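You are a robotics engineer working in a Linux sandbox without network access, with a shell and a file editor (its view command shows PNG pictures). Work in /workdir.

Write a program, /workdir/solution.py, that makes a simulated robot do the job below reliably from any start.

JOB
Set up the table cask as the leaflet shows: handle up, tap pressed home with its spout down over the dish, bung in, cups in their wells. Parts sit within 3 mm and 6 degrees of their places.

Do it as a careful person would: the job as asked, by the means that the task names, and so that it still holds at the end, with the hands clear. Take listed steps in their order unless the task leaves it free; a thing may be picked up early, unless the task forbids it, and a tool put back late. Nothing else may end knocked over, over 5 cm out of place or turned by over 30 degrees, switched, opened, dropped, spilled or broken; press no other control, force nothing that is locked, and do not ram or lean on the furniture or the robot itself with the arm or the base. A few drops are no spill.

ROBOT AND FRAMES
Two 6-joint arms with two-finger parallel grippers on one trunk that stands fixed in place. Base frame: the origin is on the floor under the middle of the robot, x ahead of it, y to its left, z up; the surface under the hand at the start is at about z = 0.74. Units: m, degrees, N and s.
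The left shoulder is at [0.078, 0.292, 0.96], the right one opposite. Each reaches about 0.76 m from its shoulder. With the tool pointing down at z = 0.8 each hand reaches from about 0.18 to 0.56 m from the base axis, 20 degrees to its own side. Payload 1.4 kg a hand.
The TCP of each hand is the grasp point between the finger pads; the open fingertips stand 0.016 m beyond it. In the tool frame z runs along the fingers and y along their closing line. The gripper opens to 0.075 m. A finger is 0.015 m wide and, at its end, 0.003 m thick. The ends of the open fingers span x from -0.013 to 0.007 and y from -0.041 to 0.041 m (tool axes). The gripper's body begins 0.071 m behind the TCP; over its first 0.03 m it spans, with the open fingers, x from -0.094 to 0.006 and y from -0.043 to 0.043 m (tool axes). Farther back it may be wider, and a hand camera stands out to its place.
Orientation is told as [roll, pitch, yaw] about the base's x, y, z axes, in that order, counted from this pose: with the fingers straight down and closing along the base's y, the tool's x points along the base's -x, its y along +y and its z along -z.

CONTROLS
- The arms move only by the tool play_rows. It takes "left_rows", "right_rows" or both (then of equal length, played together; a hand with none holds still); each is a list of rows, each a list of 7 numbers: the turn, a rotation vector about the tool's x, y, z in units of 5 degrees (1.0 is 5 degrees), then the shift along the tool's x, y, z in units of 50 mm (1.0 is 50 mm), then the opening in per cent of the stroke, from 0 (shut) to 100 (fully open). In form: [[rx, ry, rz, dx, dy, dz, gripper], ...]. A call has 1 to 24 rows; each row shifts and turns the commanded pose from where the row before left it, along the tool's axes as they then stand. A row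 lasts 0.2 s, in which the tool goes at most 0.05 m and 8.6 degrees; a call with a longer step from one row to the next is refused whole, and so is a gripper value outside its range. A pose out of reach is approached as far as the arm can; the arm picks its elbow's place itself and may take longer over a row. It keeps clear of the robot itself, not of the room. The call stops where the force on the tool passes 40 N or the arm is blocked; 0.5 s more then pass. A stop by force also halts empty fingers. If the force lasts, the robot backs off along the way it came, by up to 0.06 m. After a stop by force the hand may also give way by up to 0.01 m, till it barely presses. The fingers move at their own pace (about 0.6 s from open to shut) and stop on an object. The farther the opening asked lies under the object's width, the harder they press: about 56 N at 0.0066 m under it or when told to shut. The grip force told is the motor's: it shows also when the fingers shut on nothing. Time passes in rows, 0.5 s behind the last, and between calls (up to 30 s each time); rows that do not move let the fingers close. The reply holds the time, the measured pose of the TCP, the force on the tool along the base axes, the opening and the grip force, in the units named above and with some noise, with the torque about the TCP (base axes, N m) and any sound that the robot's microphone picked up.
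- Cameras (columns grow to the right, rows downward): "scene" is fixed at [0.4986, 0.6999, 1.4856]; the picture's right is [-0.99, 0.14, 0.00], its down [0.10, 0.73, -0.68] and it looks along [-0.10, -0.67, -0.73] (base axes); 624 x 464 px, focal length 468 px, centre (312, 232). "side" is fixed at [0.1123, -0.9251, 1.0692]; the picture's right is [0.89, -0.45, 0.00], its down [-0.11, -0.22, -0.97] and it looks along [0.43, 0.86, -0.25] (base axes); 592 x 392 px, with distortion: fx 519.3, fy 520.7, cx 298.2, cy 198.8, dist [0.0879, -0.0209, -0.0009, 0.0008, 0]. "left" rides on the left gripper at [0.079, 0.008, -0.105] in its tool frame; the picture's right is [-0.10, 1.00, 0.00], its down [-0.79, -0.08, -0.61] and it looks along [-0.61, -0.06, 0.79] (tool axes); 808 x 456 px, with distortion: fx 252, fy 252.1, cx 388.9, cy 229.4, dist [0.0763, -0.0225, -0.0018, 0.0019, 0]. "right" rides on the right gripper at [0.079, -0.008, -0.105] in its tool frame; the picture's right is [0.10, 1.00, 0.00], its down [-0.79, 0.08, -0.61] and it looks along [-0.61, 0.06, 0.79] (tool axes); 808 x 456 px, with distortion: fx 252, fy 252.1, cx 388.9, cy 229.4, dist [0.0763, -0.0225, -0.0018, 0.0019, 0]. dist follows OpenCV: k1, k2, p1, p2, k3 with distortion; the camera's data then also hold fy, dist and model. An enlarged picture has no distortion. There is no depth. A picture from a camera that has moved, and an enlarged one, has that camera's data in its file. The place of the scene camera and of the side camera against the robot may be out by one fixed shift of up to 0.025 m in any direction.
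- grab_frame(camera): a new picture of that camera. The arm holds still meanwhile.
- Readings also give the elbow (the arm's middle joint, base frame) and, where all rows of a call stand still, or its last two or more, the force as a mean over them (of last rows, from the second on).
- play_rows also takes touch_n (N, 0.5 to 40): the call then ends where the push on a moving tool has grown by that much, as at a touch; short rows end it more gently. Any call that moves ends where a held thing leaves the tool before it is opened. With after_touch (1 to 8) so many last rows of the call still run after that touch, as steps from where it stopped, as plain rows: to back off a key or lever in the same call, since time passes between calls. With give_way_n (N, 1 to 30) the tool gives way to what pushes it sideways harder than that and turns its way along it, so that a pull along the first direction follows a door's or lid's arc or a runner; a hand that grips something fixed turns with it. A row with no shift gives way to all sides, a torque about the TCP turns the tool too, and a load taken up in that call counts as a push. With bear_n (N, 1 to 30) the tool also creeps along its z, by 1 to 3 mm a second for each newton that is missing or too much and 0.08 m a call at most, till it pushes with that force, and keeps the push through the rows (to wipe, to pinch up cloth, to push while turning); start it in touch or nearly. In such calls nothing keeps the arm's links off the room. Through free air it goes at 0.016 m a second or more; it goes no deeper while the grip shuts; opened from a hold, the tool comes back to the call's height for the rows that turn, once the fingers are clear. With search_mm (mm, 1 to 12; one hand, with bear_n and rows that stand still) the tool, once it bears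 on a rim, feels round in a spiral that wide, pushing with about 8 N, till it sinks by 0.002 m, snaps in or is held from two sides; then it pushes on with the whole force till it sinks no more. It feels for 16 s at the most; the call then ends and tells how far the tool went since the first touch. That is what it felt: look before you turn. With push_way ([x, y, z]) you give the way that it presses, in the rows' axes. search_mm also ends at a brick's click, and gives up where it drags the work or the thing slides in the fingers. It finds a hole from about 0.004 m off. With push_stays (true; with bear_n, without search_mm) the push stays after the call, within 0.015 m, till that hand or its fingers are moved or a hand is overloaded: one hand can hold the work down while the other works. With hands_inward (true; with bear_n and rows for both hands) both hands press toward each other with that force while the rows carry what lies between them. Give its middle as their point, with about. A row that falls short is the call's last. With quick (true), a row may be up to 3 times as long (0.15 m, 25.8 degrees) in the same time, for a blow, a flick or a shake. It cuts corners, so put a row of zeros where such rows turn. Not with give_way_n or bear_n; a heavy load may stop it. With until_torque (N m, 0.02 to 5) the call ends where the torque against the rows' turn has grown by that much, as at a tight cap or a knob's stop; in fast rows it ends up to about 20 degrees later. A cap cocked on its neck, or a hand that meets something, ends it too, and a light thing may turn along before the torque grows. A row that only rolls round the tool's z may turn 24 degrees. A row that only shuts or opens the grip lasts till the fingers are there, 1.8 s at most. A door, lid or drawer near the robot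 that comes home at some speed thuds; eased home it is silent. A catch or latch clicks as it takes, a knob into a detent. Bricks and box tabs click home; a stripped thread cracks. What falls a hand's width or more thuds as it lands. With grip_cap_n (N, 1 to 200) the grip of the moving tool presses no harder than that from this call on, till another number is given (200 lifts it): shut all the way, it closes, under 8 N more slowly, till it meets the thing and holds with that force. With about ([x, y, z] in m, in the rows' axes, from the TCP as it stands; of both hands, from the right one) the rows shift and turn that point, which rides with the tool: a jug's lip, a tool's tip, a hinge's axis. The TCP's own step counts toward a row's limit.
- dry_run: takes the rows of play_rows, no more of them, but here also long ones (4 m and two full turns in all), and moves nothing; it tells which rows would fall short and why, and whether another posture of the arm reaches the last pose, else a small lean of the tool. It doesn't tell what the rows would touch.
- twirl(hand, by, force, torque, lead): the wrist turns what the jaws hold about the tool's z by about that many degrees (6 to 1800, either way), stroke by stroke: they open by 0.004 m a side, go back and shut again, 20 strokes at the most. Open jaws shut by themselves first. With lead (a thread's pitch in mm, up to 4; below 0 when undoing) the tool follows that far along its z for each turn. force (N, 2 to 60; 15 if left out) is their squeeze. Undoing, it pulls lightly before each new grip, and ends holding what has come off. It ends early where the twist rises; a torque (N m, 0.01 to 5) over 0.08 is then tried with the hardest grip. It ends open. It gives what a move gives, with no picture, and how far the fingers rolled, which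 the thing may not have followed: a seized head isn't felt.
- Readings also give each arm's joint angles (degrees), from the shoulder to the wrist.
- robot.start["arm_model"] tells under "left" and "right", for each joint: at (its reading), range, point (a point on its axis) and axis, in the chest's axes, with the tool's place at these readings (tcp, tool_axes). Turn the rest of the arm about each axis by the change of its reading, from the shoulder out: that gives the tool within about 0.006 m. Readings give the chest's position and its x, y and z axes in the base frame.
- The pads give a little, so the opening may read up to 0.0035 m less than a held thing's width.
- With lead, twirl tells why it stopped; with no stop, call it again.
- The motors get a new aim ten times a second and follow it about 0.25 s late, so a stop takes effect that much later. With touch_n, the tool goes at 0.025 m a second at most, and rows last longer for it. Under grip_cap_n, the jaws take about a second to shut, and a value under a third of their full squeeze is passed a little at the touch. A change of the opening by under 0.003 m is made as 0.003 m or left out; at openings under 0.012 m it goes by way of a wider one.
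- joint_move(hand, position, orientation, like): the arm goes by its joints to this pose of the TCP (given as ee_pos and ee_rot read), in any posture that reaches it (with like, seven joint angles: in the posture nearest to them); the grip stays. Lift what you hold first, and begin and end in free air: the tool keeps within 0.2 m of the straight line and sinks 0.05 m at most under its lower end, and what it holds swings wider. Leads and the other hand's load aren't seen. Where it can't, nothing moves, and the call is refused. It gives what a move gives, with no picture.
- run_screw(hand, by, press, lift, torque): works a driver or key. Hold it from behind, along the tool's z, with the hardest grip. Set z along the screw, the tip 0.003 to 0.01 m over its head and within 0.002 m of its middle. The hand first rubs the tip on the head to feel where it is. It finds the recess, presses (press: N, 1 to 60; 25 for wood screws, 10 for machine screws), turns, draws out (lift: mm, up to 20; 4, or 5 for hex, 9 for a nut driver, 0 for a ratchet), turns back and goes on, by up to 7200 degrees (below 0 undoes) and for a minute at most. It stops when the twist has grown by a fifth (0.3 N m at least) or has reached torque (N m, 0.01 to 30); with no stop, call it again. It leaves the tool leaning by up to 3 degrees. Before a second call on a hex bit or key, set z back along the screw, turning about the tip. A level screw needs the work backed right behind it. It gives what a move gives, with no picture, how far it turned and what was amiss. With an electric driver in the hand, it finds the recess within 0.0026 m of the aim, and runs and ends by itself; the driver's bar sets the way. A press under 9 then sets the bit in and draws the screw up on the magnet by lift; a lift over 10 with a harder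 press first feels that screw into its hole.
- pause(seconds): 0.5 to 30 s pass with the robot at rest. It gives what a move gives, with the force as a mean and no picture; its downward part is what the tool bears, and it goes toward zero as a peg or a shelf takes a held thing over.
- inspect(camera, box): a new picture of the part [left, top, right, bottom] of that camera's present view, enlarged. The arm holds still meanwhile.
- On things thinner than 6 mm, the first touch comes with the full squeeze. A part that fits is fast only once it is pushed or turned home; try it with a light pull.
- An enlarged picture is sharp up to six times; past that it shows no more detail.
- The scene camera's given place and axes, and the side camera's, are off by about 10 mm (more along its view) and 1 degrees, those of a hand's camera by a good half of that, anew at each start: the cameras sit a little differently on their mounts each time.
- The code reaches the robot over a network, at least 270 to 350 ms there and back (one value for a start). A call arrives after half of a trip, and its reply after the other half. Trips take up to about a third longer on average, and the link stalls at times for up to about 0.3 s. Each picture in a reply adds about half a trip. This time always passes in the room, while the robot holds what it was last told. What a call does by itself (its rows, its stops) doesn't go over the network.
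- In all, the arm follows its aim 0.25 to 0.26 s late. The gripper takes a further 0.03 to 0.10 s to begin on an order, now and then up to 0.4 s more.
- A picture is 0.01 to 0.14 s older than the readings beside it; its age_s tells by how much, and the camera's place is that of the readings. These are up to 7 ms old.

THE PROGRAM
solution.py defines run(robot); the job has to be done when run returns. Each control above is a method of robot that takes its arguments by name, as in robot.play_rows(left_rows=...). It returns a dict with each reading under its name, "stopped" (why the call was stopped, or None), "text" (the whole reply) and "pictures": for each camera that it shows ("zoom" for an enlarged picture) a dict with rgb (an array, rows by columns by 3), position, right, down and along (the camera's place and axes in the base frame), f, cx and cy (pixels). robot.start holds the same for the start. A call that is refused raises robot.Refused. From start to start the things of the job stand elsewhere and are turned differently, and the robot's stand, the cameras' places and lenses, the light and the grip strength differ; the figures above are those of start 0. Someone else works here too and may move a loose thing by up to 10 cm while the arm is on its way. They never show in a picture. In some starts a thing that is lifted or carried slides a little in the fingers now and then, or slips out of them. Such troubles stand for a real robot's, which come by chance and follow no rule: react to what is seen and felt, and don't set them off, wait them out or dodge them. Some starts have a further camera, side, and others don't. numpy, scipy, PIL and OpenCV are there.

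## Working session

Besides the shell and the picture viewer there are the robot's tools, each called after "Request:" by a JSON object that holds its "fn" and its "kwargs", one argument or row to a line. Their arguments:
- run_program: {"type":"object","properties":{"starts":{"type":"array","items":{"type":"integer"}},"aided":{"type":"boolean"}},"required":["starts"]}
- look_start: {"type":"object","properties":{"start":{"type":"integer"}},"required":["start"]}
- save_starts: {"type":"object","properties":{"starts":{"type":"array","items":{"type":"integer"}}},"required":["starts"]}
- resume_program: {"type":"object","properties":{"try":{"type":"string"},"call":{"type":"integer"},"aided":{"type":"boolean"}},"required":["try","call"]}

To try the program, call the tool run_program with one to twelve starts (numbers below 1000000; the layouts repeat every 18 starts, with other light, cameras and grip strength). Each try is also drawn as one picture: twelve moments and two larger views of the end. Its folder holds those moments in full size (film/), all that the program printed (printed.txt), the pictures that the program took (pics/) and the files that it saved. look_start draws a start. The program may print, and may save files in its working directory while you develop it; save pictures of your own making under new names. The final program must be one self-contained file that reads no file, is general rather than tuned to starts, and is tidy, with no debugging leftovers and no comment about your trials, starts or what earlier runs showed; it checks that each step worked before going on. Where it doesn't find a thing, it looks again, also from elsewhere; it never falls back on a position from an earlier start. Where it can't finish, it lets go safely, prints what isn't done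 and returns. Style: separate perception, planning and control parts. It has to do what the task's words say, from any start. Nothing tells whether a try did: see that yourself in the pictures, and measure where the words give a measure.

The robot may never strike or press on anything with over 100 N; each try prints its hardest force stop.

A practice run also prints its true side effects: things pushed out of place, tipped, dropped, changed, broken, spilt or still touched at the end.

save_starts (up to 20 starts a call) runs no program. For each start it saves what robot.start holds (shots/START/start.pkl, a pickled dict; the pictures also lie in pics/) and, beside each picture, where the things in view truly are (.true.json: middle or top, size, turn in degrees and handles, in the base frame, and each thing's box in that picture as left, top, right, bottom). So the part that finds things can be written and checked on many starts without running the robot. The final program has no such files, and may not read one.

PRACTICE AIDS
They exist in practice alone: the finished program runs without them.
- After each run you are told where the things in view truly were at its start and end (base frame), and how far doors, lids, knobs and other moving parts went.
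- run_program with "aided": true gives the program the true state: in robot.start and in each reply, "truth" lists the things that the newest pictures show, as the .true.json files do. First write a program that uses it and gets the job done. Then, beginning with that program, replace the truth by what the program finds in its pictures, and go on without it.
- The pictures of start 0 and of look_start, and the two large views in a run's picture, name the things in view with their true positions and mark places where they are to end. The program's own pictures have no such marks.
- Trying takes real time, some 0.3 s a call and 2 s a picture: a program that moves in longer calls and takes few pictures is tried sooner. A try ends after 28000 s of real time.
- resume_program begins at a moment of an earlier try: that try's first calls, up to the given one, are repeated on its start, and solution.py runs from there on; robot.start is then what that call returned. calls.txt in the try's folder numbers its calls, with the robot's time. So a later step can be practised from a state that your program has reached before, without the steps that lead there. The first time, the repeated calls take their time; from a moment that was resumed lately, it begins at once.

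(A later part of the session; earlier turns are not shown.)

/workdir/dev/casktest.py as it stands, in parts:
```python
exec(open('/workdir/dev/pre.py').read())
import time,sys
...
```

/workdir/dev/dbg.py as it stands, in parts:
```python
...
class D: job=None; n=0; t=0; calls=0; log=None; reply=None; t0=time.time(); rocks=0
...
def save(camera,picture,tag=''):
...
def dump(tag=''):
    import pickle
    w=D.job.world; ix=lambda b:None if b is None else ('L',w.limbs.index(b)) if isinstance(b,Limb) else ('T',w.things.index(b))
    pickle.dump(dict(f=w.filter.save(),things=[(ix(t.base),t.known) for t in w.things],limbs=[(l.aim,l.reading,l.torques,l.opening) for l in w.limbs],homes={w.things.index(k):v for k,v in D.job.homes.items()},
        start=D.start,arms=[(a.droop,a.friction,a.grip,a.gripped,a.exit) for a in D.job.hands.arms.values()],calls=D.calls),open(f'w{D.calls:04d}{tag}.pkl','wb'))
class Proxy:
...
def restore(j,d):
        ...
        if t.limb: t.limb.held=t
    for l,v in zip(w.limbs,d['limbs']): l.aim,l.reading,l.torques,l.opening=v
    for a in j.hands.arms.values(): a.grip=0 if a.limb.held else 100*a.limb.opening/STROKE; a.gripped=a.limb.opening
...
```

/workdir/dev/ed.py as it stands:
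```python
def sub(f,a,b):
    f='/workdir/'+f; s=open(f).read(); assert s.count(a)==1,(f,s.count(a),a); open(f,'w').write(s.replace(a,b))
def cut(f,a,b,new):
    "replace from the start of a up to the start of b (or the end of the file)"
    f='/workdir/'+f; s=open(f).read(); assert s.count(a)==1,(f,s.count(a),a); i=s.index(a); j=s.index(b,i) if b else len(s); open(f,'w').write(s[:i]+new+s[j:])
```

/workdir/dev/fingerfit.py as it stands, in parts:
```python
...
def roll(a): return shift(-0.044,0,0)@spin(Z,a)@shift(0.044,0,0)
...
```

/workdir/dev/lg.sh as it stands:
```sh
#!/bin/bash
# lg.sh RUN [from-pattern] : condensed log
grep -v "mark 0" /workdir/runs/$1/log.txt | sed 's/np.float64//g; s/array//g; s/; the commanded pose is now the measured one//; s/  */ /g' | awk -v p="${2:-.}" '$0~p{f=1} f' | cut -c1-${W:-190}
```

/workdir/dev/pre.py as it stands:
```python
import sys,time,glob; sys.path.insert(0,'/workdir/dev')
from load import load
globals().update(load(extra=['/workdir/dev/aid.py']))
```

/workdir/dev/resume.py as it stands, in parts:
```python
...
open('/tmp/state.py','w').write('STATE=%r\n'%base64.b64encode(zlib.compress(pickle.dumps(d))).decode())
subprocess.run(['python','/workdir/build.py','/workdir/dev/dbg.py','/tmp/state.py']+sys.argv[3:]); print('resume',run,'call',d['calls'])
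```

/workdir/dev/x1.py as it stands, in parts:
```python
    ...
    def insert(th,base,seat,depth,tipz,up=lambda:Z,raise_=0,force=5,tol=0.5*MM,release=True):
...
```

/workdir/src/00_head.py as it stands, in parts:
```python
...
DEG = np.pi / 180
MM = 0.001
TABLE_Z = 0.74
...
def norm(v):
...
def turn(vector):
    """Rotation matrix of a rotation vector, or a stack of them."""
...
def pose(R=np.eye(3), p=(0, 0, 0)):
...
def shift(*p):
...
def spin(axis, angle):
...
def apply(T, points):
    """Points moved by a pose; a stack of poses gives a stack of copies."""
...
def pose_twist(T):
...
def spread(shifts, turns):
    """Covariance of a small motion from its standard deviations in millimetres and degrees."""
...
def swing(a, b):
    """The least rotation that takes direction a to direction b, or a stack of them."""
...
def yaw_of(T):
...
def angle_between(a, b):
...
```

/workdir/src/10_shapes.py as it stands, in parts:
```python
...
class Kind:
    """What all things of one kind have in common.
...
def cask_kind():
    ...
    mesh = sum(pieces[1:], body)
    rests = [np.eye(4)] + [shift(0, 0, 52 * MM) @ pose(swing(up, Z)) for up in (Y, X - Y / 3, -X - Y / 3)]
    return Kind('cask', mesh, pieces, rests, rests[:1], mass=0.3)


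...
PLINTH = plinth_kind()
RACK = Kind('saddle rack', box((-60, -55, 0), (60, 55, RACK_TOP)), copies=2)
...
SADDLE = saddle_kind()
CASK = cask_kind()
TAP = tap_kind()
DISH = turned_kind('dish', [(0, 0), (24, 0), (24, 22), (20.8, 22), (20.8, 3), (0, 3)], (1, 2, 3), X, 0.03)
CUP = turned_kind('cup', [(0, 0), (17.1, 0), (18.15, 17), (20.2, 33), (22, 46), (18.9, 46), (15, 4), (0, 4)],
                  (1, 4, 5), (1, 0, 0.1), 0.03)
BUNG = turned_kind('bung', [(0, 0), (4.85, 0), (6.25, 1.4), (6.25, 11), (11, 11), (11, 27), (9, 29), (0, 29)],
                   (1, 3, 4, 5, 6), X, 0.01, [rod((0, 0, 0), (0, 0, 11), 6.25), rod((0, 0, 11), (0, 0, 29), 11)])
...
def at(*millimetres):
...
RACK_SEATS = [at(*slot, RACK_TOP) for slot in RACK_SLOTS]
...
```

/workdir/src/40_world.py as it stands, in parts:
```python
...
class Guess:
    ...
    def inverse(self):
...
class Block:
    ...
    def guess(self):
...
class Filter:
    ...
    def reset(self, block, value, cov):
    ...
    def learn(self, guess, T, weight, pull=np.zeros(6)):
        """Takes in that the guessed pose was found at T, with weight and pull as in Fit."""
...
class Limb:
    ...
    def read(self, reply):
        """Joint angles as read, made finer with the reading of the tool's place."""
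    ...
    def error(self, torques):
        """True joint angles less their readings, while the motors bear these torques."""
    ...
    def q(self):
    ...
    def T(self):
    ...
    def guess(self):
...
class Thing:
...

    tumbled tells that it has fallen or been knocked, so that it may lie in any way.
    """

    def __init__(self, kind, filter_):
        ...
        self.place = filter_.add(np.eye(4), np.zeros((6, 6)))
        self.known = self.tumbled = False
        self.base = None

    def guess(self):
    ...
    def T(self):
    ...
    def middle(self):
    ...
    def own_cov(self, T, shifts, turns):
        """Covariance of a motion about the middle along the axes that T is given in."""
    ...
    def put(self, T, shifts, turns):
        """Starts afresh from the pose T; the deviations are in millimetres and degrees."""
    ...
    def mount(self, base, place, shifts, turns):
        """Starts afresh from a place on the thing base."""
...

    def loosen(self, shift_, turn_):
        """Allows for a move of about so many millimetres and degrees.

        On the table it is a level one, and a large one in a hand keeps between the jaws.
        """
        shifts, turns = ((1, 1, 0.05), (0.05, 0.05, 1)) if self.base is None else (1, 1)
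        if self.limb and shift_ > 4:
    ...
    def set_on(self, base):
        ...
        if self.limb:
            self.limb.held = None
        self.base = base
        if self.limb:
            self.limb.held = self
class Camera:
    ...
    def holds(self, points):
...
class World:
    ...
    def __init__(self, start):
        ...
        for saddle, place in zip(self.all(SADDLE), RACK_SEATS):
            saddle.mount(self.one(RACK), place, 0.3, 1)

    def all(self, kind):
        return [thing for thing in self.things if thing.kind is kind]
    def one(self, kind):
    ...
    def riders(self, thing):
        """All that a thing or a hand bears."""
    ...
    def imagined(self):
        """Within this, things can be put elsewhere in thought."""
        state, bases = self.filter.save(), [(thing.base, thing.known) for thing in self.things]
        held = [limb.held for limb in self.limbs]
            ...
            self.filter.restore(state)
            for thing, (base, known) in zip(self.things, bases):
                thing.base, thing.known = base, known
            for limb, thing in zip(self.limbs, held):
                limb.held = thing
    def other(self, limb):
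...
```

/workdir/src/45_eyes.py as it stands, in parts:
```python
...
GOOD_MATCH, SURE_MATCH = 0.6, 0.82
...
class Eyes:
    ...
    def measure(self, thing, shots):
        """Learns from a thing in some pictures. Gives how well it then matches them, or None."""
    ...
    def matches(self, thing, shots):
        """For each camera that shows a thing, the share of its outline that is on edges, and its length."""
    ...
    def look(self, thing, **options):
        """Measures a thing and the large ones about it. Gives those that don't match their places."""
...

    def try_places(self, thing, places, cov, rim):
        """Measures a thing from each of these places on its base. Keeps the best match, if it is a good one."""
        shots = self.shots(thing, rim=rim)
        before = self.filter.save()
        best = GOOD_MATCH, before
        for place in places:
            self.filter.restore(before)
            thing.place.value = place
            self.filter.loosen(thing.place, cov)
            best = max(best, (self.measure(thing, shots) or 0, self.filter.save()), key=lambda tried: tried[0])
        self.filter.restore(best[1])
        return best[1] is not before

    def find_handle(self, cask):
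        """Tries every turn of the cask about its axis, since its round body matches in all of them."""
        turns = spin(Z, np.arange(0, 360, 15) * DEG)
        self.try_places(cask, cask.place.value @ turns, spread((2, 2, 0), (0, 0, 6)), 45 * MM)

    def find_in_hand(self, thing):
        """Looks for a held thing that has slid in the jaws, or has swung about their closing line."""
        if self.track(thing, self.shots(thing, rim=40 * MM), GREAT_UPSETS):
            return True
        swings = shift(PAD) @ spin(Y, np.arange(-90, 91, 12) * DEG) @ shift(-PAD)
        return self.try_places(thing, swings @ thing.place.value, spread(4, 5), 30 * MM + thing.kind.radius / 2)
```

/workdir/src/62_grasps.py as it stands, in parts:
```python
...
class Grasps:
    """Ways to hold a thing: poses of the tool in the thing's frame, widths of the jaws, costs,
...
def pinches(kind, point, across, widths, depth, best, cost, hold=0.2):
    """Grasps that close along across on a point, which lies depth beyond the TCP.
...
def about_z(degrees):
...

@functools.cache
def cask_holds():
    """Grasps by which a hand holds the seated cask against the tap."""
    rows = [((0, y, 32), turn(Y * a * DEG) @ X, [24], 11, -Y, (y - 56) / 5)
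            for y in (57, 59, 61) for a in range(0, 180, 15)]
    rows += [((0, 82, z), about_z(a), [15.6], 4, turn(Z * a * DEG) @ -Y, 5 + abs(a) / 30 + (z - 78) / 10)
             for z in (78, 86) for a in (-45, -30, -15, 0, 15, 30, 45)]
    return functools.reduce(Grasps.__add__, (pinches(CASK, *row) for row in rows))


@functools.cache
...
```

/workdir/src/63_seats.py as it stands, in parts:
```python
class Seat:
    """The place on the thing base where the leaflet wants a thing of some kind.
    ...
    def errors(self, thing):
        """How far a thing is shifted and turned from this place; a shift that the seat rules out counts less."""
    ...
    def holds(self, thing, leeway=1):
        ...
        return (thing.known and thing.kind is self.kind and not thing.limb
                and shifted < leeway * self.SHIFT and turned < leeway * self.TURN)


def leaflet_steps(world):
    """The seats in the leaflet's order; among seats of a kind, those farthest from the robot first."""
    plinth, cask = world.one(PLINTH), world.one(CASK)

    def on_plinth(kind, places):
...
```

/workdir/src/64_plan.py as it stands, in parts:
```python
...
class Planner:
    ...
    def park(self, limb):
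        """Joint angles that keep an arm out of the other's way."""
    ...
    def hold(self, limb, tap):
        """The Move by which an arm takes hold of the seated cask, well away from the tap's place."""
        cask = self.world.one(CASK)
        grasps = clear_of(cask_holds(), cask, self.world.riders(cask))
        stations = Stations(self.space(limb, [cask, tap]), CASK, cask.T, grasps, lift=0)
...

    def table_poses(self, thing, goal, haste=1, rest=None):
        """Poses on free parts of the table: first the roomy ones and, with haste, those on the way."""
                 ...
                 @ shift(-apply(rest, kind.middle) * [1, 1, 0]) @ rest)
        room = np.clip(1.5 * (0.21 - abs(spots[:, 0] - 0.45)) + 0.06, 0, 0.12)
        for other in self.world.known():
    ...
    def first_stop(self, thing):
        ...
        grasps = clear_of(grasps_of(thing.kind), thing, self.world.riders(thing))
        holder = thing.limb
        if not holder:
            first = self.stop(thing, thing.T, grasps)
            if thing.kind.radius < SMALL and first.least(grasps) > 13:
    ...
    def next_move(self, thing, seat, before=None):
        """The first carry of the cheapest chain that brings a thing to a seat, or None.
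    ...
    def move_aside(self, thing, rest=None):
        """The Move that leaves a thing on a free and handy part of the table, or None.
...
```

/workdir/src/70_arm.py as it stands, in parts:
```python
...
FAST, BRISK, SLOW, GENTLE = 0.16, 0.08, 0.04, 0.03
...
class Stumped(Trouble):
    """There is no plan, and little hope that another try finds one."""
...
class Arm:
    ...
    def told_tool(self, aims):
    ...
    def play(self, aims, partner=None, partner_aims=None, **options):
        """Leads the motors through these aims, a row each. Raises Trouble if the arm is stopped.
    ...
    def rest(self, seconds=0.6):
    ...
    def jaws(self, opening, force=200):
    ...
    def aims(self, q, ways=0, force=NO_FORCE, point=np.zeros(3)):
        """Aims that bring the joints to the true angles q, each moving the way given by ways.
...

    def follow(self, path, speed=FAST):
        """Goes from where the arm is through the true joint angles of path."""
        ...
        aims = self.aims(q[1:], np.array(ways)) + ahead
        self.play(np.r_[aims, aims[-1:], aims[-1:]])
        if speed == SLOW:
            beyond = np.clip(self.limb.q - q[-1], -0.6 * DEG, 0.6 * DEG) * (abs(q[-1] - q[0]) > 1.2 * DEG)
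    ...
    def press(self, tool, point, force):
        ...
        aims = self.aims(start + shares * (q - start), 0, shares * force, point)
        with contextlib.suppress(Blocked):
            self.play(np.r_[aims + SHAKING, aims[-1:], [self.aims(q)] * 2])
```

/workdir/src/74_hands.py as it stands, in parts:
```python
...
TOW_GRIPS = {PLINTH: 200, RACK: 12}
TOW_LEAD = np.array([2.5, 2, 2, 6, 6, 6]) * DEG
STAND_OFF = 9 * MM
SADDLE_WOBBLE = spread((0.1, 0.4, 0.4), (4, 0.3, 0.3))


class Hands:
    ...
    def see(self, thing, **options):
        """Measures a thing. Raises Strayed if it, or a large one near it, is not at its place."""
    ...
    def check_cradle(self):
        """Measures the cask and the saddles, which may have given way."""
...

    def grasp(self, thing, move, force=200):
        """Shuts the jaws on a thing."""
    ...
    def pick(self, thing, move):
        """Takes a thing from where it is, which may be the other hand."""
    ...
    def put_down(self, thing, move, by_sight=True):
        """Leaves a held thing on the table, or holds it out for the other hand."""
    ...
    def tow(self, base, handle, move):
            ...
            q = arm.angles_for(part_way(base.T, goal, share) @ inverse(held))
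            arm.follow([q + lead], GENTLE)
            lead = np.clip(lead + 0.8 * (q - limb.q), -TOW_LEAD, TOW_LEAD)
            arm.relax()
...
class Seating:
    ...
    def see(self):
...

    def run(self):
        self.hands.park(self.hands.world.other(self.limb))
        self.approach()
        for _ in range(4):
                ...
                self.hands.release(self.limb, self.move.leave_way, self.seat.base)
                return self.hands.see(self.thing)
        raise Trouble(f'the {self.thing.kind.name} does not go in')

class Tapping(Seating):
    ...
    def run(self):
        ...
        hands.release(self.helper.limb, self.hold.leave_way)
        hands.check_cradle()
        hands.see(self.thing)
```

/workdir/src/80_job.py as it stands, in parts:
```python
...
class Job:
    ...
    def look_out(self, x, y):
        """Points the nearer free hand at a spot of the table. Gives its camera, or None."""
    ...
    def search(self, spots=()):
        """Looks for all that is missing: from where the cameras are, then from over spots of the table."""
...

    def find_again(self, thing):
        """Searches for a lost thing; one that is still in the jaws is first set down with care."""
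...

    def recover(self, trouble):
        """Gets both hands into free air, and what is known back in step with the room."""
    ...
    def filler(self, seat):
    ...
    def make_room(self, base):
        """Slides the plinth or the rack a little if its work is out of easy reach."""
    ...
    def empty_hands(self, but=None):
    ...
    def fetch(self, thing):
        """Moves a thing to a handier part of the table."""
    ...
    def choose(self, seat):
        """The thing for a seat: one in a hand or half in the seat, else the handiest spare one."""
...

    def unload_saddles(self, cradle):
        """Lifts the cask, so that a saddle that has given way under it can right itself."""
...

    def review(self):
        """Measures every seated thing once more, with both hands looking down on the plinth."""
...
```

View /tmp/m.jpg

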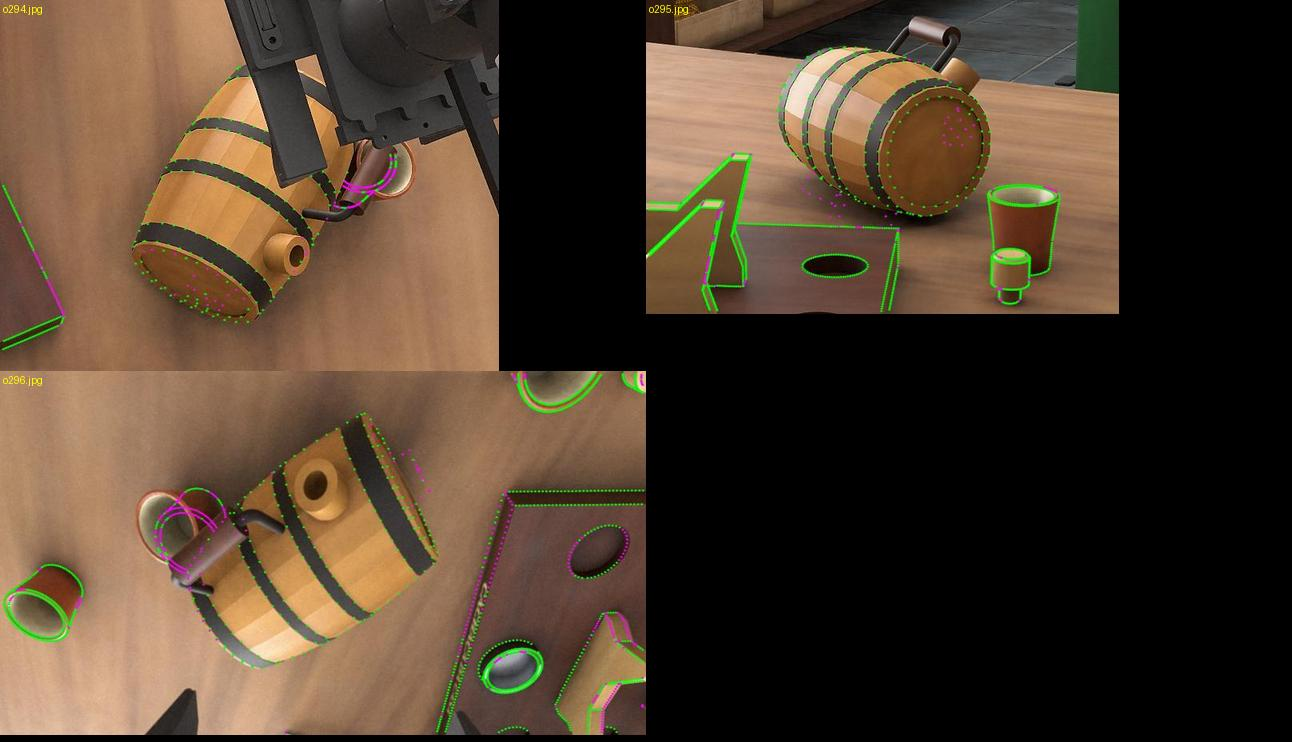

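```bash
cd /workdir
cat > /tmp/e2.py <<'E'
import sys; sys.path.insert(0,'/workdir/dev')
from ed import *
# ---- A: calls that end with too much lag
sub('src/70_arm.py','''        self.play(np.r_[aims, aims[-1:], aims[-1:]])
        if speed == SLOW:''','''        for end in [*range(17, len(aims) - 1, 18), len(aims) - 1]:
            eased = self.bearable(aims[end], q[end + 1])
            self.play([*aims[end - end % 18:end], *[aims[end]] * (2 if eased is None else 5),
                       aims[end] if eased is None else eased])
        if speed == SLOW:''')
sub('src/70_arm.py','''    def follow(self, path, speed=FAST):''','''    def bearable(self, aim, q):
        """A call that ends with the arm far behind its aim counts as blocked. Gives an aim nearer to q, if needed."""
        reading = q - self.limb.error(self.limb.torques)
        lag = pose_twist(inverse(self.told_tool(reading)) @ self.told_tool(aim))
        excess = max(norm(lag[:3]) / (62 * MM), norm(lag[3:]) / (8 * DEG))
        return reading + (aim - reading) / excess if excess > 1 else None

    def follow(self, path, speed=FAST):''')
sub('src/74_hands.py','''            arm.follow([q + lead], GENTLE)
''','''            with contextlib.suppress(Blocked):
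                arm.follow([q + lead], GENTLE)
''')
sub('src/74_hands.py','[2.5, 2, 2, 6, 6, 6]','[2.5, 2, 2, 4, 6, 6]')
# ---- B: sockets
sub('src/40_world.py','''    tumbled tells that it has fallen or been knocked, so that it may lie in any way.
    """
''','''    tumbled tells that it has fallen or been knocked, so that it may lie in any way. A thing that
    stands in a hole of its base has a socket: its place there, and the covariance of its play.
    """

    PLAY = {SADDLE: spread((0.2, 0.5, 0.3), (4, 0.3, 0.3)), DISH: spread((0.7, 0.7, 0.3), (0.4, 0.4, 0.01)),
            CUP: spread((1.1, 1.1, 0.3), (0.4, 0.4, 0.01)), BUNG: spread((0.3, 0.3, 0.5), (1, 1, 0.01)),
            TAP: spread(0.3, (1, 1, 2))}
''')
sub('src/40_world.py','''        self.known = self.tumbled = False
        self.base = None
''','''        self.known = self.tumbled = False
        self.base = self.socket = None
''')
sub('src/40_world.py','''    def loosen(self, shift_, turn_):
        """Allows for a move of about so many millimetres and degrees.

        On the table it is a level one, and a large one in a hand keeps between the jaws.
        """
''','''    def lodge(self, place):
        """Notes that the thing stands in the hole at this place of its base."""
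        self.socket = place @ spin(Z, yaw_of(inverse(place) @ self.place.value)), self.PLAY[self.kind]
        self.filter.learn(self.place.guess(), self.socket[0], np.linalg.inv(self.socket[1]))

    def loosen(self, shift_, turn_):
        """Allows for a move of about so many millimetres and degrees.

        On the table it is a level one, a large one in a hand keeps between the jaws, and in a
        socket it keeps within the play.
        """
        if self.socket and shift_ >= 1:
            return self.filter.reset(self.place, *self.socket)
''')
sub('src/40_world.py','''            self.limb.held = None
        self.base = base
''','''            self.limb.held = None
        self.base, self.socket = base, None
''')
sub('src/40_world.py','''            saddle.mount(self.one(RACK), place, 0.3, 1)
''','''            saddle.mount(self.one(RACK), place, 0.3, 1)
            saddle.lodge(place)
''')
sub('src/40_world.py','''[(thing.base, thing.known) for thing in self.things]''','''[(thing.base, thing.socket, thing.known) for thing in self.things]''')
sub('src/40_world.py','''            for thing, (base, known) in zip(self.things, bases):
                thing.base, thing.known = base, known
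''','''            for thing, (base, socket, known) in zip(self.things, bases):
                thing.base, thing.socket, thing.known = base, socket, known
''')
sub('src/63_seats.py','''                and shifted < leeway * self.SHIFT and turned < leeway * self.TURN)
''','''                and shifted < leeway * self.SHIFT and turned < leeway * self.TURN)

    def lodge(self, thing):
        """Ties a thing to this seat's hole if it was measured well within it."""
        if self.depth and self.holds(thing, 0.75):
            thing.lodge(self.place)
''')
sub('src/74_hands.py','''SADDLE_WOBBLE = spread((0.1, 0.4, 0.4), (4, 0.3, 0.3))
''','')
cut('src/74_hands.py','        cask = self.world.one(CASK)\n        cask.loosen(2, 4)','    def grasp(','''        things = [self.world.one(CASK), *self.world.all(SADDLE)]
        for thing in things:
            thing.loosen(2, 4)
        for thing in things:
            self.see(thing)

''')
sub('src/74_hands.py','''    def run(self):
        self.hands.park(self.hands.world.other(self.limb))
''','''    def check(self):
        if self.seat.kind in (CASK, TAP):
            self.hands.check_cradle()
        self.hands.see(self.thing)
        self.seat.lodge(self.thing)

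    def run(self):
        self.hands.park(self.hands.world.other(self.limb))
''')
sub('src/74_hands.py','return self.hands.see(self.thing)\n        raise','return self.check()\n        raise')
sub('src/74_hands.py','''        hands.check_cradle()
        hands.see(self.thing)
''','''        self.check()
''')
# ---- eyes: evidence, flips
cut('src/45_eyes.py','    def try_places(','    def find_in_hand(','''    def try_places(self, thing, places, cov, rim):
        """Measures a thing from each of these places on its base. Of good matches, keeps the one that explains most."""
        shots = self.shots(thing, rim=rim)
        before = self.filter.save()
        best = 0, before
        for place in places:
            self.filter.restore(before)
            thing.place.value = place
            self.filter.loosen(thing.place, cov)
            if (self.measure(thing, shots) or 0) > GOOD_MATCH:
                evidence = sum((2 * match - 1) * length for match, length in self.matches(thing, shots).values())
                best = max(best, (evidence, self.filter.save()), key=lambda tried: tried[0])
        self.filter.restore(best[1])
        return best[1] is not before

    def find_handle(self, cask):
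        """Tries the cask in every turn about its axis, and end for end, since its body matches in all of them."""
        turns = spin(Z, np.arange(0, 360, 18) * DEG)
        turns = np.r_[turns, at(0, 0, 140) @ spin(Y, np.pi) @ turns]
        turns = turns[apply(cask.T @ turns, CASK.points)[..., 2].min(1) > TABLE_Z - 6 * MM]
        self.try_places(cask, cask.place.value @ turns, spread((2, 2, 0.5), (0, 0, 6)), 45 * MM)

''')
# ---- cask rests and twisted grasps
sub('src/10_shapes.py','''    rests = [np.eye(4)] + [shift(0, 0, 52 * MM) @ pose(swing(up, Z)) for up in (Y, X - Y / 3, -X - Y / 3)]
    return Kind('cask', mesh, pieces, rests, rests[:1], mass=0.3)''','''    rests, stands = ([np.eye(4), *shift(0, 0, 51.75 * MM) @ spin(X, 90 * DEG) @ spin(Z, np.array(rolls) * DEG)]
                     for rolls in ((9, -63, 63, -117, 117), range(-63, 64, 18)))
    return Kind('cask', mesh, pieces, rests, stands, mass=0.3)''')
sub('src/62_grasps.py','''@functools.cache
def tow_grasps(kind):''','''@functools.cache
def rolled_cask_grasps():
    """Grasps from beside the handle, for a cask that has rolled over."""
    rows = [((0, 82, 84), about_z(a), [15.6], 9, turn(Z * a * DEG) @ -Y, abs(a) / 25)
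            for a in (*range(-120, -44, 15), *range(45, 121, 15))]
    return functools.reduce(Grasps.__add__, (pinches(CASK, *row) for row in rows))


@functools.cache
def tow_grasps(kind):''')
sub('src/64_plan.py','''        holder = thing.limb
        if not holder:
''','''        if thing.kind is CASK and thing.tumbled:
            grasps = grasps + rolled_cask_grasps()
        holder = thing.limb
        if not holder:
''')
cut('src/64_plan.py','    def table_poses(','        room = np.clip(','''    def stands(self, thing, count):
        """So many ways to stand a thing down, drawn from those not far from how it is turned now."""
        stands = np.array(thing.kind.stands)
        turns = angle_between(stands[:, 2, :3], thing.T[2, :3])
        turns[abs(stands[:, 2, 2] - stands[turns.argmin(), 2, 2]) > 0.5] = np.inf
        return stands[np.argmin(turns + self.rng.uniform(0, 100 * DEG, (count, len(stands))), 1)]

    def table_poses(self, thing, goal, haste=1, rest=None):
        """Poses on free parts of the table: first the roomy ones and, with haste, those on the way."""
        kind, count = thing.kind, 3000
        rests = self.stands(thing, count) if rest is None else rest[None]
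        spots = np.c_[self.rng.uniform((0.24, -0.54), (0.66, 0.54), (count, 2)), np.full(count, TABLE_Z)]
        poses = (shift(spots) @ spin(Z, self.rng.uniform(0, 2 * np.pi, count))
                 @ shift(-apply(rests, kind.middle[None])[:, 0] * [1, 1, 0]) @ rests)
''')
# ---- job
cut('src/80_job.py','    def find_again(','    def recover(','''    def find_in_seat(self, thing):
        """Tries whether a lost thing is in, or half in, the hole that it was last near."""
        racked = [Seat(SADDLE, self.world.one(RACK), place) for place in RACK_SEATS]
        seats = [seat for seat in self.seats + racked
                 if seat.kind is thing.kind and seat.depth and self.filler(seat) in (None, thing)]
        seat = min(seats, key=lambda seat: seat.errors(thing)[0], default=None)
        if seat is None or seat.errors(thing)[0] > 45 * MM:
            return False
        thing.mount(seat.base, seat.place, 1, 1)
        self.look_out(*thing.middle[:2])
        places = seat.place @ shift(np.outer([0, 0.5, 1], seat.depth * Z))
        if not self.eyes.try_places(thing, places, thing.own_cov(np.eye(4), 1.5, 5), 25 * MM):
            return False
        seat.lodge(thing)
        return True

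    def find_again(self, thing):
        """Searches for a lost thing; one that is still in the jaws is first set down with care."""
        limb = thing.limb
        if limb and self.hands.arms[limb].holds():
            if self.eyes.find_in_hand(thing):
                return
            move = self.planner.move_aside(thing)
            if move:
                self.hands.put_down(thing, move, by_sight=False)
        spot = thing.middle[:2]
        if isinstance(thing.base, Thing) and self.look_out(*spot) and thing not in self.eyes.look(thing):
            return
        if self.find_in_seat(thing):
            return
        thing.set_on(None)
        thing.tumbled = thing.kind.mass > 0
        for lost in [thing, *self.world.riders(thing)]:
            lost.known = False
        self.homes.pop(thing, None)
        self.search([spot])
        for seat in self.seats:
            if seat.holds(thing, 3):
                thing.set_on(seat.base)

''')
cut('src/80_job.py','    def unload_saddles(','    def review(','''    def bring(self, thing, seat):
        self.empty_hands(but=thing)
        move = None
        for _ in range(10):
            move = self.planner.next_move(thing, seat, move)
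            if move is None:
                self.make_room(thing.base if thing.base is self.world.one(RACK) else self.world.one(PLINTH))
                raise Stumped(f'no way to bring the {thing.kind.name}')
            if thing.limb is not move.limb:
                self.hands.pick(thing, move)
            elif move.via:
                self.hands.put_down(thing, move)
            else:
                return (Tapping if seat.kind is TAP else Seating)(self.hands, thing, seat, move).run()

    def fill(self, seat):
        """One try at a seat. A saddle that has given way under the cask rights itself when that is lifted."""
        thing, cask = self.choose(seat), self.world.one(CASK)
        if thing is None:
            self.search()
            self.setbacks += 3 * (self.choose(seat) is None)
            raise Stumped(f'no {seat.kind.name} in sight')
        if seat.holds(thing, 4) and self.look_out(*thing.middle[:2]):
            thing.loosen(1, 2)
            self.hands.see(thing)
            if seat.holds(thing):
                return
        cradle = next(other for other in self.seats if other.kind is CASK)
        if seat in cradle.needs and (cask.limb or cradle.holds(cask, 15)):
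            return self.bring(cask, cradle) if seat.holds(thing, 2.5) else self.fetch(cask)
        self.bring(thing, seat)

''')
# dumps
sub('dev/dbg.py',"start=D.start,","start=D.start,sockets=[(t.socket,t.tumbled) for t in w.things],")
sub('dev/dbg.py',"    for l,v in zip(w.limbs,d['limbs']): l.aim","    for t,v in zip(w.things,d.get('sockets',[(None,False)]*14)): t.socket,t.tumbled=v\n    for l,v in zip(w.limbs,d['limbs']): l.aim")
sub('dev/aid.py',"    for l,v in zip(w.limbs,d['limbs']): l.aim","    for t,v in zip(w.things,d.get('sockets',[(None,False)]*14)): t.socket,t.tumbled=v\n    for l,v in zip(w.limbs,d['limbs']): l.aim")
E
python /tmp/e2.py && python build.py dev/dbg.py && python -c "import solution"; cat dev/casktest.py
```

```text
exec(open('/workdir/dev/pre.py').read())
import time,sys
def setq(l,q): l.torques=own_weight(link_frames(q)); l.aim=l.reading=q-l.error(l.torques)
for a in sys.argv[1:]:
    r,c=a.split(':'); w,d=load_dump(r,f'w{int(c):04d}'); P=Planner(w); seats=leaflet_steps(w); seat=seats[3]; th=w.one(CASK); m=None; out=r
    for l in w.limbs: setq(l,P.park(l)); l.opening=0.03
    for _ in range(8):
        t=time.time(); m=P.next_move(th,seat,m)
        if m is None: out+=' NONE'; break
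        l=m.limb
        if th.limb is not l:
            out+=f"\n   pick {l.name} via {len(m.via)} cost {m.cost:.0f} g{(m.grasp[:3,3]/MM).round()} close{m.grasp[:3,1].round(1)} {time.time()-t:.0f}s"
            setq(l,l.reach(th.T@m.grasp)); tip=tips_over(CASK,th.T,m.grasp); mv=th.T@TIPPING[-1]@inverse(th.T) if tip else shift(Z*LIFT); th.set_on(l); l.opening=m.width-0.002
            setq(l,l.reach(mv@l.T)); continue
        goal=m.goal@inverse(th.place.value); mv=m.goal@TIPPING[-1]@inverse(m.goal) if tips_over(CASK,m.goal,m.grasp) else shift(Z*LIFT); q=l.reach(mv@goal); t=time.time()
        path=route(Space(w,l),l.q,q,l.opening,apply(th.place.value,CASK.points),P.rng,True)
        if path is None: out+=' NOROUTE'
        else:
            qs=np.concatenate([np.linspace(a,b,20) for a,b in zip(path,path[1:])]); ups=l.frames(qs)[:,6,2,:3]; ref=unit(np.linspace(ups[0],ups[-1],20))
            out+=f" -> {m.goal[:2,3].round(2)} {yaw_of(m.goal)/DEG:.0f} nodes {len(path)} tilt {angle_between(ups[:,None],ref).min(1).max()/DEG:.0f} ends {angle_between(ups[0],ups[-1])/DEG:.0f} len {joint_distance(path[1:],path[:-1]).sum():.2f} {time.time()-t:.0f}s"
        if not m.via: break
        setq(l,l.reach(goal)); th.set_on(None); setq(l,P.park(l))
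    print(out,flush=True)
```

```bash
cd /workdir; python - <<'E'
s=open('dev/casktest.py').read()
s=s.replace("r,c=a.split(':');","r,c,*roll=a.split(':');").replace("m=None; out=r\n","""m=None; out=a
    if roll:
        P.rng=np.random.default_rng(abs(hash(a))%1000); rest=shift(0,0,.05175)@spin(X,90*DEG)@spin(Z,float(roll[0])*DEG)
        ps=P.table_poses(th,th.T,1,rest); th.put(ps[int(P.rng.integers(len(ps)//2))],1,1); th.tumbled=True; out+=f' at {th.middle[:2].round(2)} yaw {np.degrees(np.arctan2(th.T[1,2],th.T[0,2])):.0f}'
""").replace("""{yaw_of(m.goal)/DEG:.0f} nodes""","""{yaw_of(m.goal)/DEG:.0f} up {m.goal[2,:3].round(1)} nodes""")
open('dev/casktest.py','w').write(s)
E
export OMP_NUM_THREADS=1
(python dev/casktest.py 027_start32:233:117 027_start32:233:-117 027_start26:206:117 027_start32:233:27 027_start32:233:81 > /tmp/c1.txt 2>&1 &  python dev/casktest.py 027_start26:206:-117 027_start26:206:116 027_start26:206:-116 027_start26:206:45 027_start26:206:-9 > /tmp/c2.txt 2>&1; wait); cat /tmp/c1.txt /tmp/c2.txt
```

```text
027_start32:233:117 at [ 0.43 -0.46] yaw -53
   pick right via 1 cost 23 g[ 9. 82. 84.] close[ 0. -1.  0.] 7s -> [ 0.45 -0.29] -33 up [0.9 0.5 0. ] nodes 4 tilt 5 ends 54 len 0.51 0s
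   pick left via 0 cost 6 g[ 0. 83. 77.] close[ 1. -0.  0.] 2s -> [0.47 0.17] 20 up [0. 1. 0.] nodes 5 tilt 2 ends 63 len 0.72 0s
027_start32:233:-117 at [0.28 0.33] yaw 42
   pick left via 1 cost 21 g[-9. 82. 86.] close[0. 1. 0.] 7s -> [0.23 0.4 ] 24 up [-0.7  0.7  0. ] nodes 4 tilt 3 ends 72 len 1.01 2s
   pick left via 0 cost 6 g[-6. 88. 80.] close[ 0.7  0.7 -0. ] 2s -> [0.47 0.17] 20 up [0. 1. 0.] nodes 4 tilt 4 ends 45 len 0.56 0s
027_start26:206:117 at [0.48 0.35] yaw -80
   pick left via 1 cost 21 g[ 9. 82. 85.] close[-0.  1.  0.] 6s -> [0.54 0.3 ] -113 up [0.9 0.5 0. ] nodes 4 tilt 5 ends 54 len 0.73 0s
   pick left via 0 cost 6 g[-0. 79. 86.] close[-1.  0.  0.] 1s -> [ 0.58 -0.05] -89 up [-0.  1. -0.] nodes 5 tilt 2 ends 63 len 1.01 0s
027_start32:233:27 at [ 0.27 -0.46] yaw 91
   pick right via 1 cost 15 g[ 1. 84. 87.] close[-1.   0.3  0. ] 7s -> [ 0.46 -0.34] -48 up [0.5 0.9 0. ] nodes 3 tilt 9 ends 0 len 0.46 0s
   pick left via 0 cost 6 g[-5. 87. 79.] close[0.7 0.7 0. ] 2s -> [0.47 0.17] 20 up [0. 1. 0.] nodes 3 tilt 3 ends 27 len 0.68 0s
027_start32:233:81 at [ 0.29 -0.43] yaw -116
   pick right via 1 cost 19 g[ 9. 84. 85.] close[-0.3  1.   0. ] 7s -> [ 0.42 -0.37] -52 up [ 0.9  0.5 -0. ] nodes 2 tilt 3 ends 18 len 0.38 0s
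   pick left via 0 cost 7 g[ 0. 83. 77.] close[1. 0. 0.] 2s -> [0.47 0.17] 20 up [0. 1. 0.] nodes 4 tilt 4 ends 63 len 0.69 0s
027_start26:206:-117 at [ 0.35 -0.51] yaw -69
   pick right via 1 cost 29 g[-9. 82. 82.] close[0. 1. 0.] 13s -> [ 0.25 -0.57] 142 up [-0.9  0.5  0. ] nodes 4 tilt 7 ends 54 len 0.77 1s
   pick right via 0 cost 10 g[-0. 80. 87.] close[-1.   0.3  0. ] 2s NOROUTE
027_start26:206:116 at [ 0.32 -0.49] yaw 46
   pick right via 1 cost 24 g[ 9. 82. 84.] close[-0.  1.  0.] 6s -> [ 0.32 -0.58] -144 up [0.7 0.7 0. ] nodes 4 tilt 7 ends 71 len 0.70 0s
   pick right via 0 cost 4 g[ 0. 83. 87.] close[-1.   0.3 -0. ] 1s -> [ 0.58 -0.05] -89 up [-0.  1. -0.] nodes 4 tilt 1 ends 45 len 0.57 0s
027_start26:206:-116 at [ 0.49 -0.52] yaw 151
   pick right via 1 cost 20 g[-8. 82. 88.] close[-0. -1.  0.] 4s -> [ 0.54 -0.5 ] -102 up [-0.9  0.5  0. ] nodes 3 tilt 2 ends 53 len 0.33 0s
   pick right via 0 cost 5 g[-0. 80. 87.] close[-1.  0.  0.] 1s -> [ 0.58 -0.05] -89 up [-0.  1. -0.] nodes 6 tilt 2 ends 63 len 1.13 0s
027_start26:206:45 at [0.33 0.38] yaw -82
   pick right via 0 cost 4 g[ 0. 81. 87.] close[-1. -0.  0.] 2s -> [ 0.58 -0.05] -89 up [-0.  1. -0.] nodes 5 tilt 1 ends 45 len 0.66 0s
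027_start26:206:-9 at [ 0.56 -0.51] yaw 142
   pick right via 0 cost 3 g[-0. 81. 87.] close[-1. -0.  0.] 1s -> [ 0.58 -0.05] -89 up [-0.  1. -0.] nodes 4 tilt 0 ends 9 len 0.63 0s
```

```bash
cd /workdir; python - <<'E'
import sys; sys.path.insert(0,'/workdir/dev')
from ed import *
sub('src/64_plan.py','''        spots = np.c_[self.rng.uniform((0.24, -0.54), (0.66, 0.54), (count, 2)), np.full(count, TABLE_Z)]
''','''        side = 0.55 - kind.radius / 2
        spots = np.c_[self.rng.uniform((0.24, -side), (0.66, side), (count, 2)), np.full(count, TABLE_Z)]
''')
E
W=150 dev/lg.sh 027_start28 | grep -v "line_up\|identify\|pushed" | awk '$1<=860' | sed -n '1,6p;22,200p' | cut -c1-150
```

```text
 57 88 find_handle [-0.4 0.3 0.1 0. -0. -0.1]
 57 88 survey missing [] off: 
 61 88 TOW plinth [ 38.2 -3.1 -0. 0. -0. -18. ] left 0.0135
 81 180 lag left [ 0.6 -0.1 -0.6 -3.2 0.4 -1.3] path [[-42, 40, 99, 39, 0, 50], [-44, 31, 116, 34, 1, 62]] t: 180.2
 95 195 towed plinth [ 38.2 -3.1 -18. ] got [ 35.9 -0.5 -19.8]
 95 195 TOW saddle rack [ 0.1 -0.3 0.1 0. 0. 18. ] left 0.012
 246 563 => 0.8 mm 0.2 deg [ -0.4 -0.5 0.8 -0.2 -0.1 -29.9]
 246 563 FILL cask [0.466 0.007 0.864]
 246 563 plan ('left', 'T', (32.4), 24, ([ -6., -26., 157.]), ([ 0.5, 0.5, -0.7])) 56s
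 261 634 STOPPED play_rows row 10 (left hand): the arm was blocked
 262 635 TROUBLE stopped in row 10 (left hand): the arm was blocked @ ['glide', 'follow', 'play']
 266 637 FILL cask [0.466 0.007 0.864]
 266 637 plan ('left', 'T', (13.6), 25, ([ -5., -25., 158.]), ([ 0.5, 0.5, -0.7])) 40s
 279 688 put down cask table [-4.6 -1.5 -0. 0.2 0. -0. ]
 279 688 plan ('left', '', (6.7), 16, ([-0., 82., 87.]), ([-0.2, -0.6, -0.8])) 2s
 296 728 track cask main 0.96 ['scene', 'side', 'left'] [-2.6 6.7 -8.2 5.2 -1. -2.3]
 296 728 picked 15.6 [-0.7 -0.1 0.1 1.4 5.8 -1.8]
 296 728 plan ('left', '', (3.1), 18, ([ 0., 82., 87.]), ([-0.1, -0.7, -0.7])) 1s
 323 799 => 0.5 mm 0.5 deg [ 0.4 -0.1 0.5 -0.1 -0.3 0.4]
 323 799 FILL tap [0.505 0.155 0.844]
 323 799 plan ('left', '', (20.2), 49, ([ 9., 1., 34.]), ([-0.8, -0.1, -0.6])) 5s
 341 847 track tap main 0.87 ['scene', 'side', 'left'] [0.8 5.5 0.3 1.1 0.2 4.3]
 341 847 picked 46.2 [ 3.4 1. -3.1 3.5 0.9 3.7]
 341 847 plan ('left', 'T', (26.0), 48, ([13., 1., 34.]), ([-0.8, -0.1, -0.6])) 14s
 353 876 put down tap table [-0.8 2. 1.2 0.2 0.5 0.5]
 353 876 plan ('left', '', (19.6), 49, ([ 9., 1., 34.]), ([-0.8, -0.1, -0.6])) 4s
 369 909 track tap main 0.91 ['scene', 'side', 'left'] [ 2.8 2.6 -2.4 2.9 0.7 6.4]
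 369 909 picked 45.9 [ 0.5 0.9 -3.2 3.9 1.5 5.6]
 369 909 plan ('left', 'T', (26.3), 48, ([12., 1., 36.]), ([-0.8, -0.1, -0.6])) 12s
 381 938 put down tap table [-0.7 1.4 -0.5 -0.5 0.4 1. ]
 381 938 plan ('left', '', (19.1), 49, ([ 9., 1., 34.]), ([-0.8, -0.1, -0.6])) 5s
 395 960 picked 47.7 [-0.1 -1.2 1. -1.2 -0.1 0.8]
 395 960 plan ('left', '', (12.2), 50, ([ 8., 2., 34.]), ([-0.8, -0.2, -0.6])) 2s
 410 994 track cask main 0.97 ['scene', 'side', 'right'] [ 4.1 0.1 3.1 -0.9 -4.2 0.3]
 414 1006 track tap main 0.83 ['scene', 'left'] [-4.9 -1.1 -0.5 -1.4 -1.5 3.3]
 414 1006 TROUBLE the tap has slid in the fingers @ ['run', 'approach', 'check_grip']
 420 1018 FILL cask [0.466 0.007 0.864]
 435 1054 put down tap table [-0.4 -0.1 -1.9 0.4 0.8 0.9]
 435 1054 plan ('left', '', (4.9), 16, ([ 1., 84., 86.]), ([-0.5, -0.8, -0.3])) 1s
 441 1067 track cask main 0.98 ['scene', 'side', 'left'] [-5.2 -1.3 0.1 -0.1 5.2 -0.8]
 450 1082 picked 15.3 [ 0.2 0.1 -1.3 -0.7 0.1 0.1]
 450 1082 plan ('left', '', (1.9), 17, ([ 2., 86., 87.]), ([-0.5, -0.8, -0.3])) 0s
 474 1138 => 0.3 mm 1.0 deg [ 0.7 -0.1 0.3 -0.1 -0.2 1. ]
 474 1138 FILL tap [0.505 0.155 0.844]
 474 1138 plan ('left', '', (18.7), 49, ([ 9., 1., 34.]), ([-0.8, -0.1, -0.6])) 2s
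 492 1182 track tap main 0.88 ['scene', 'side', 'left'] [ 2.2 2.3 -3.2 1.8 -0.6 6.4]
 492 1182 picked 45.9 [ 1.1 1. -2.9 4.4 -0.1 4.7]
 492 1182 plan ('left', 'T', (25.8), 48, ([12., 1., 35.]), ([-0.8, -0.1, -0.6])) 10s
 504 1210 put down tap table [-0.1 -2. -4.9 -0.1 0.2 0.9]
 504 1210 plan ('left', '', (18.7), 49, ([ 9., 1., 34.]), ([-0.8, -0.1, -0.6])) 3s
 518 1232 track tap main 0.89 ['scene', 'side', 'left'] [ 1.5 1.3 -3.5 3. 0.8 2.3]
 518 1232 picked 46.5 [ 1.1 -0.2 -1.2 0.2 2. 3.4]
 518 1232 plan ('left', '', (13.7), 48, ([10., 1., 34.]), ([-0.8, -0.1, -0.6])) 2s
 549 1319 helper right most 48 [ 0.6 0.6 -0.6] pusher 28
 571 1375 SOUND heard: snap
 573 1375 tap True at 28 N drift 4
 582 1389 track cask main 0.95 ['scene', 'side', 'left', 'right'] [-5.9 -1.1 -3.4 -0.4 3.5 -0.4]
 590 1389 => 0.1 mm 1.6 deg [-0.1 -0.1 -0. 0.5 0.2 1.5]
 590 1389 FILL bung [0.474 0.039 0.916]
 590 1389 plan ('left', '', (4.6), 22, ([ 7., 2., 29.]), ([-0.7, -0.2, -0.7])) 1s
 605 1432 track bung main 0.77 ['scene', 'left'] [-0.7 0.4 -0.6 0.7 0.2 -0. ]
 605 1432 picked 20.7 [-0.1 -0.1 -0.4 -0.3 -0.2 0.5]
 605 1432 plan ('left', '', (2.5), 23, ([ 7., 2., 29.]), ([-0.7, -0.2, -0.7])) 0s
 634 1497 => 0.1 mm 0.5 deg [ 0. 0.2 0. -0.2 0.4 15. ]
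 634 1497 FILL cup [0.575 0.035 0.753]
 634 1497 plan ('right', '', (8.2), 43, ([-7., 7., 48.]), ([ 0.6, -0.6, -0.5])) 1s
 652 1543 picked 41.4 [-2.8 0.2 1.4 0.5 -0.8 -0.4]
 652 1543 plan ('right', '', (3.9), 43, ([-5., 5., 50.]), ([ 0.6, -0.6, -0.4])) 1s
 683 1608 => 0.4 mm 0.2 deg [ -0.3 0.6 0.3 -0.2 0. -30.2]
 683 1608 FILL cup [0.598 0.122 0.753]
 683 1608 plan None 1s
 683 1608 TOW plinth [-33.1 -10.7 0.1 -0. -0.1 31.9] left 0.0135
 698 1680 lag left [-0.4 -0.5 0.9 1.9 1.1 4.9] path [[-29, 27, 121, 32, 0, 76], [-33, 32, 112, 36, 0, 57]] t: 1680.1
 702 1681 track plinth main 0.97 ['scene', 'side', 'left'] [ 0.1 4.1 -0.1 -0. 0.1 -2.2]
 704 1691 lag left [-1.8 -0.7 1. 2. 3.9 5.8] path [[-33, 32, 113, 38, 1, 62], [-33, 41, 97, 43, 1, 34]] t: 1691.3
 708 1693 track plinth main 0.95 ['scene', 'side', 'left'] [ 2.4 7.4 -0.1 -0. 0. -4.2]
 709 1698 lag left [-3.4 -0.2 0.1 2.1 4.2 5.6] path [[-36, 40, 98, 46, 5, 42], [-30, 42, 95, 44, 2, 30]] t: 1698.4
 713 1700 track plinth main 0.96 ['scene', 'side', 'left'] [ 2.1 4.4 -0.2 0. 0. -2.4]
 718 1707 towed plinth [-33.1 -10.7 31.9] got [-35.2 22.7 24.2]
 718 1707 TROUBLE no way to bring the cup @ ['attempt', 'fill']
 718 1707 FILL cup [0.612 0.133 0.753]
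 718 1707 plan ('left', '', (6.5), 42, ([-7., 0., 46.]), ([ 0.8, 0. , -0.6])) 1s
 734 1744 picked 42.6 [-0.3 0. -0.2 -0.1 -0.1 0.6]
 734 1744 plan ('left', '', (3.5), 45, ([-7., 0., 46.]), ([ 0.8, 0. , -0.6])) 0s
 750 1791 => 0.3 mm 0.2 deg [ 0.8 -0.1 -0.1 0.2 0.1 105. ]
 750 1791 FILL saddle [0.534 0.002 0.764]
 750 1791 plan ('left', '', (4.4), 16, ([ 0., 82., 87.]), ([-0.4, -0.6, -0.7])) 1s
 764 1833 STOPPED play_rows row 11 (left hand): the arm was blocked
 765 1834 TROUBLE stopped in row 11 (left hand): the arm was blocked @ ['glide', 'follow', 'play']
 769 1836 FILL cask [ 0.538 -0.026 0.864]
 769 1836 plan ('left', '', (1.7), 18, ([ 1., 83., 85.]), ([-0.4, -0.6, -0.7])) 0s
 770 1842 STOPPED play_rows row 6 (left hand): the arm was blocked
 771 1844 TROUBLE stopped in row 6 (left hand): the arm was blocked @ ['travel', 'follow', 'play']
 775 1846 FILL cask [ 0.538 -0.026 0.864]
 775 1846 plan ('left', '', (1.7), 18, ([ 1., 83., 85.]), ([-0.4, -0.6, -0.7])) 0s
 776 1851 STOPPED play_rows row 6 (left hand): the arm was blocked
 777 1852 TROUBLE stopped in row 6 (left hand): the arm was blocked @ ['travel', 'follow', 'play']
 781 1854 FILL cask [ 0.538 -0.026 0.864]
 781 1854 plan ('left', '', (1.7), 18, ([ 1., 83., 85.]), ([-0.4, -0.6, -0.7])) 0s
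 782 1859 STOPPED play_rows row 6 (left hand): the arm was blocked
 783 1860 TROUBLE stopped in row 6 (left hand): the arm was blocked @ ['travel', 'follow', 'play']
 787 1862 FILL cask [ 0.538 -0.026 0.864]
 787 1862 plan ('left', '', (1.7), 18, ([ 1., 83., 85.]), ([-0.4, -0.6, -0.7])) 0s
 788 1867 STOPPED play_rows row 6 (left hand): the arm was blocked
 789 1868 TROUBLE stopped in row 6 (left hand): the arm was blocked @ ['travel', 'follow', 'play']
 793 1870 FILL cask [ 0.538 -0.026 0.864]
 793 1870 plan ('left', '', (1.7), 18, ([ 1., 83., 85.]), ([-0.4, -0.6, -0.7])) 1s
 794 1876 STOPPED play_rows row 6 (left hand): the arm was blocked
 795 1877 TROUBLE stopped in row 6 (left hand): the arm was blocked @ ['travel', 'follow', 'play']
 799 1879 FILL cask [ 0.538 -0.026 0.864]
 799 1879 plan ('left', '', (1.7), 18, ([ 1., 83., 85.]), ([-0.4, -0.6, -0.7])) 0s
 800 1884 STOPPED play_rows row 6 (left hand): the arm was blocked
 801 1885 TROUBLE stopped in row 6 (left hand): the arm was blocked @ ['travel', 'follow', 'play']
 805 1887 FILL cask [ 0.538 -0.026 0.864]
 805 1887 plan ('left', '', (1.7), 18, ([ 1., 83., 85.]), ([-0.4, -0.6, -0.7])) 0s
 806 1892 STOPPED play_rows row 6 (left hand): the arm was blocked
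 807 1894 TROUBLE stopped in row 6 (left hand): the arm was blocked @ ['travel', 'follow', 'play']
 811 1896 FILL cask [ 0.538 -0.025 0.864]
 811 1896 plan ('left', '', (1.7), 18, ([ 1., 83., 85.]), ([-0.4, -0.6, -0.7])) 1s
 812 1901 STOPPED play_rows row 6 (left hand): the arm was blocked
 813 1902 TROUBLE stopped in row 6 (left hand): the arm was blocked @ ['travel', 'follow', 'play']
 817 1904 FILL cask [ 0.538 -0.025 0.864]
 817 1904 plan ('left', '', (1.7), 18, ([ 1., 83., 85.]), ([-0.4, -0.6, -0.7])) 0s
 818 1909 STOPPED play_rows row 6 (left hand): the arm was blocked
 819 1910 TROUBLE stopped in row 6 (left hand): the arm was blocked @ ['travel', 'follow', 'play']
 823 1912 FILL cask [ 0.538 -0.025 0.864]
 823 1912 plan ('left', '', (1.7), 18, ([ 1., 83., 85.]), ([-0.4, -0.6, -0.7])) 1s
 824 1918 STOPPED play_rows row 6 (left hand): the arm was blocked
 825 1919 TROUBLE stopped in row 6 (left hand): the arm was blocked @ ['travel', 'follow', 'play']
 829 1921 FILL cask [ 0.538 -0.025 0.864]
 829 1921 plan ('left', '', (1.7), 18, ([ 1., 83., 85.]), ([-0.4, -0.6, -0.7])) 0s
 836 1942 STOPPED play_rows row 22 (left hand): the arm was blocked
 839 1948 STOPPED play_rows row 10 (left hand): the arm was blocked
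 840 1949 TROUBLE stopped in row 10 (left hand): the arm was blocked @ ['glide', 'follow', 'play']
 844 1951 FILL cup [0.433 0.013 0.753]
 852 1991 lag left [-1.1 -1.7 -3.5 1.2 -8.2 1.3] path [[23, -44, 149, 53, 28, 98], [-31, -4, 140, 44, -25, 59], [-35, 7, 136, 46, -29, 55], [-37, 20, 
 854 1998 lag left [ -1.2 -1.4 -2.8 6.4 -10.8 2.1] path [[-38, 18, 127, 50, -41, 52], [-39, 29, 126, 51, -37, 48], [-39, 31, 126, 51, -36, 47], [-39, 
 860 2006 track cask main 0 ['scene', 'side', 'left'] [ 0. -0. 0. 0. 0. 0.]
```

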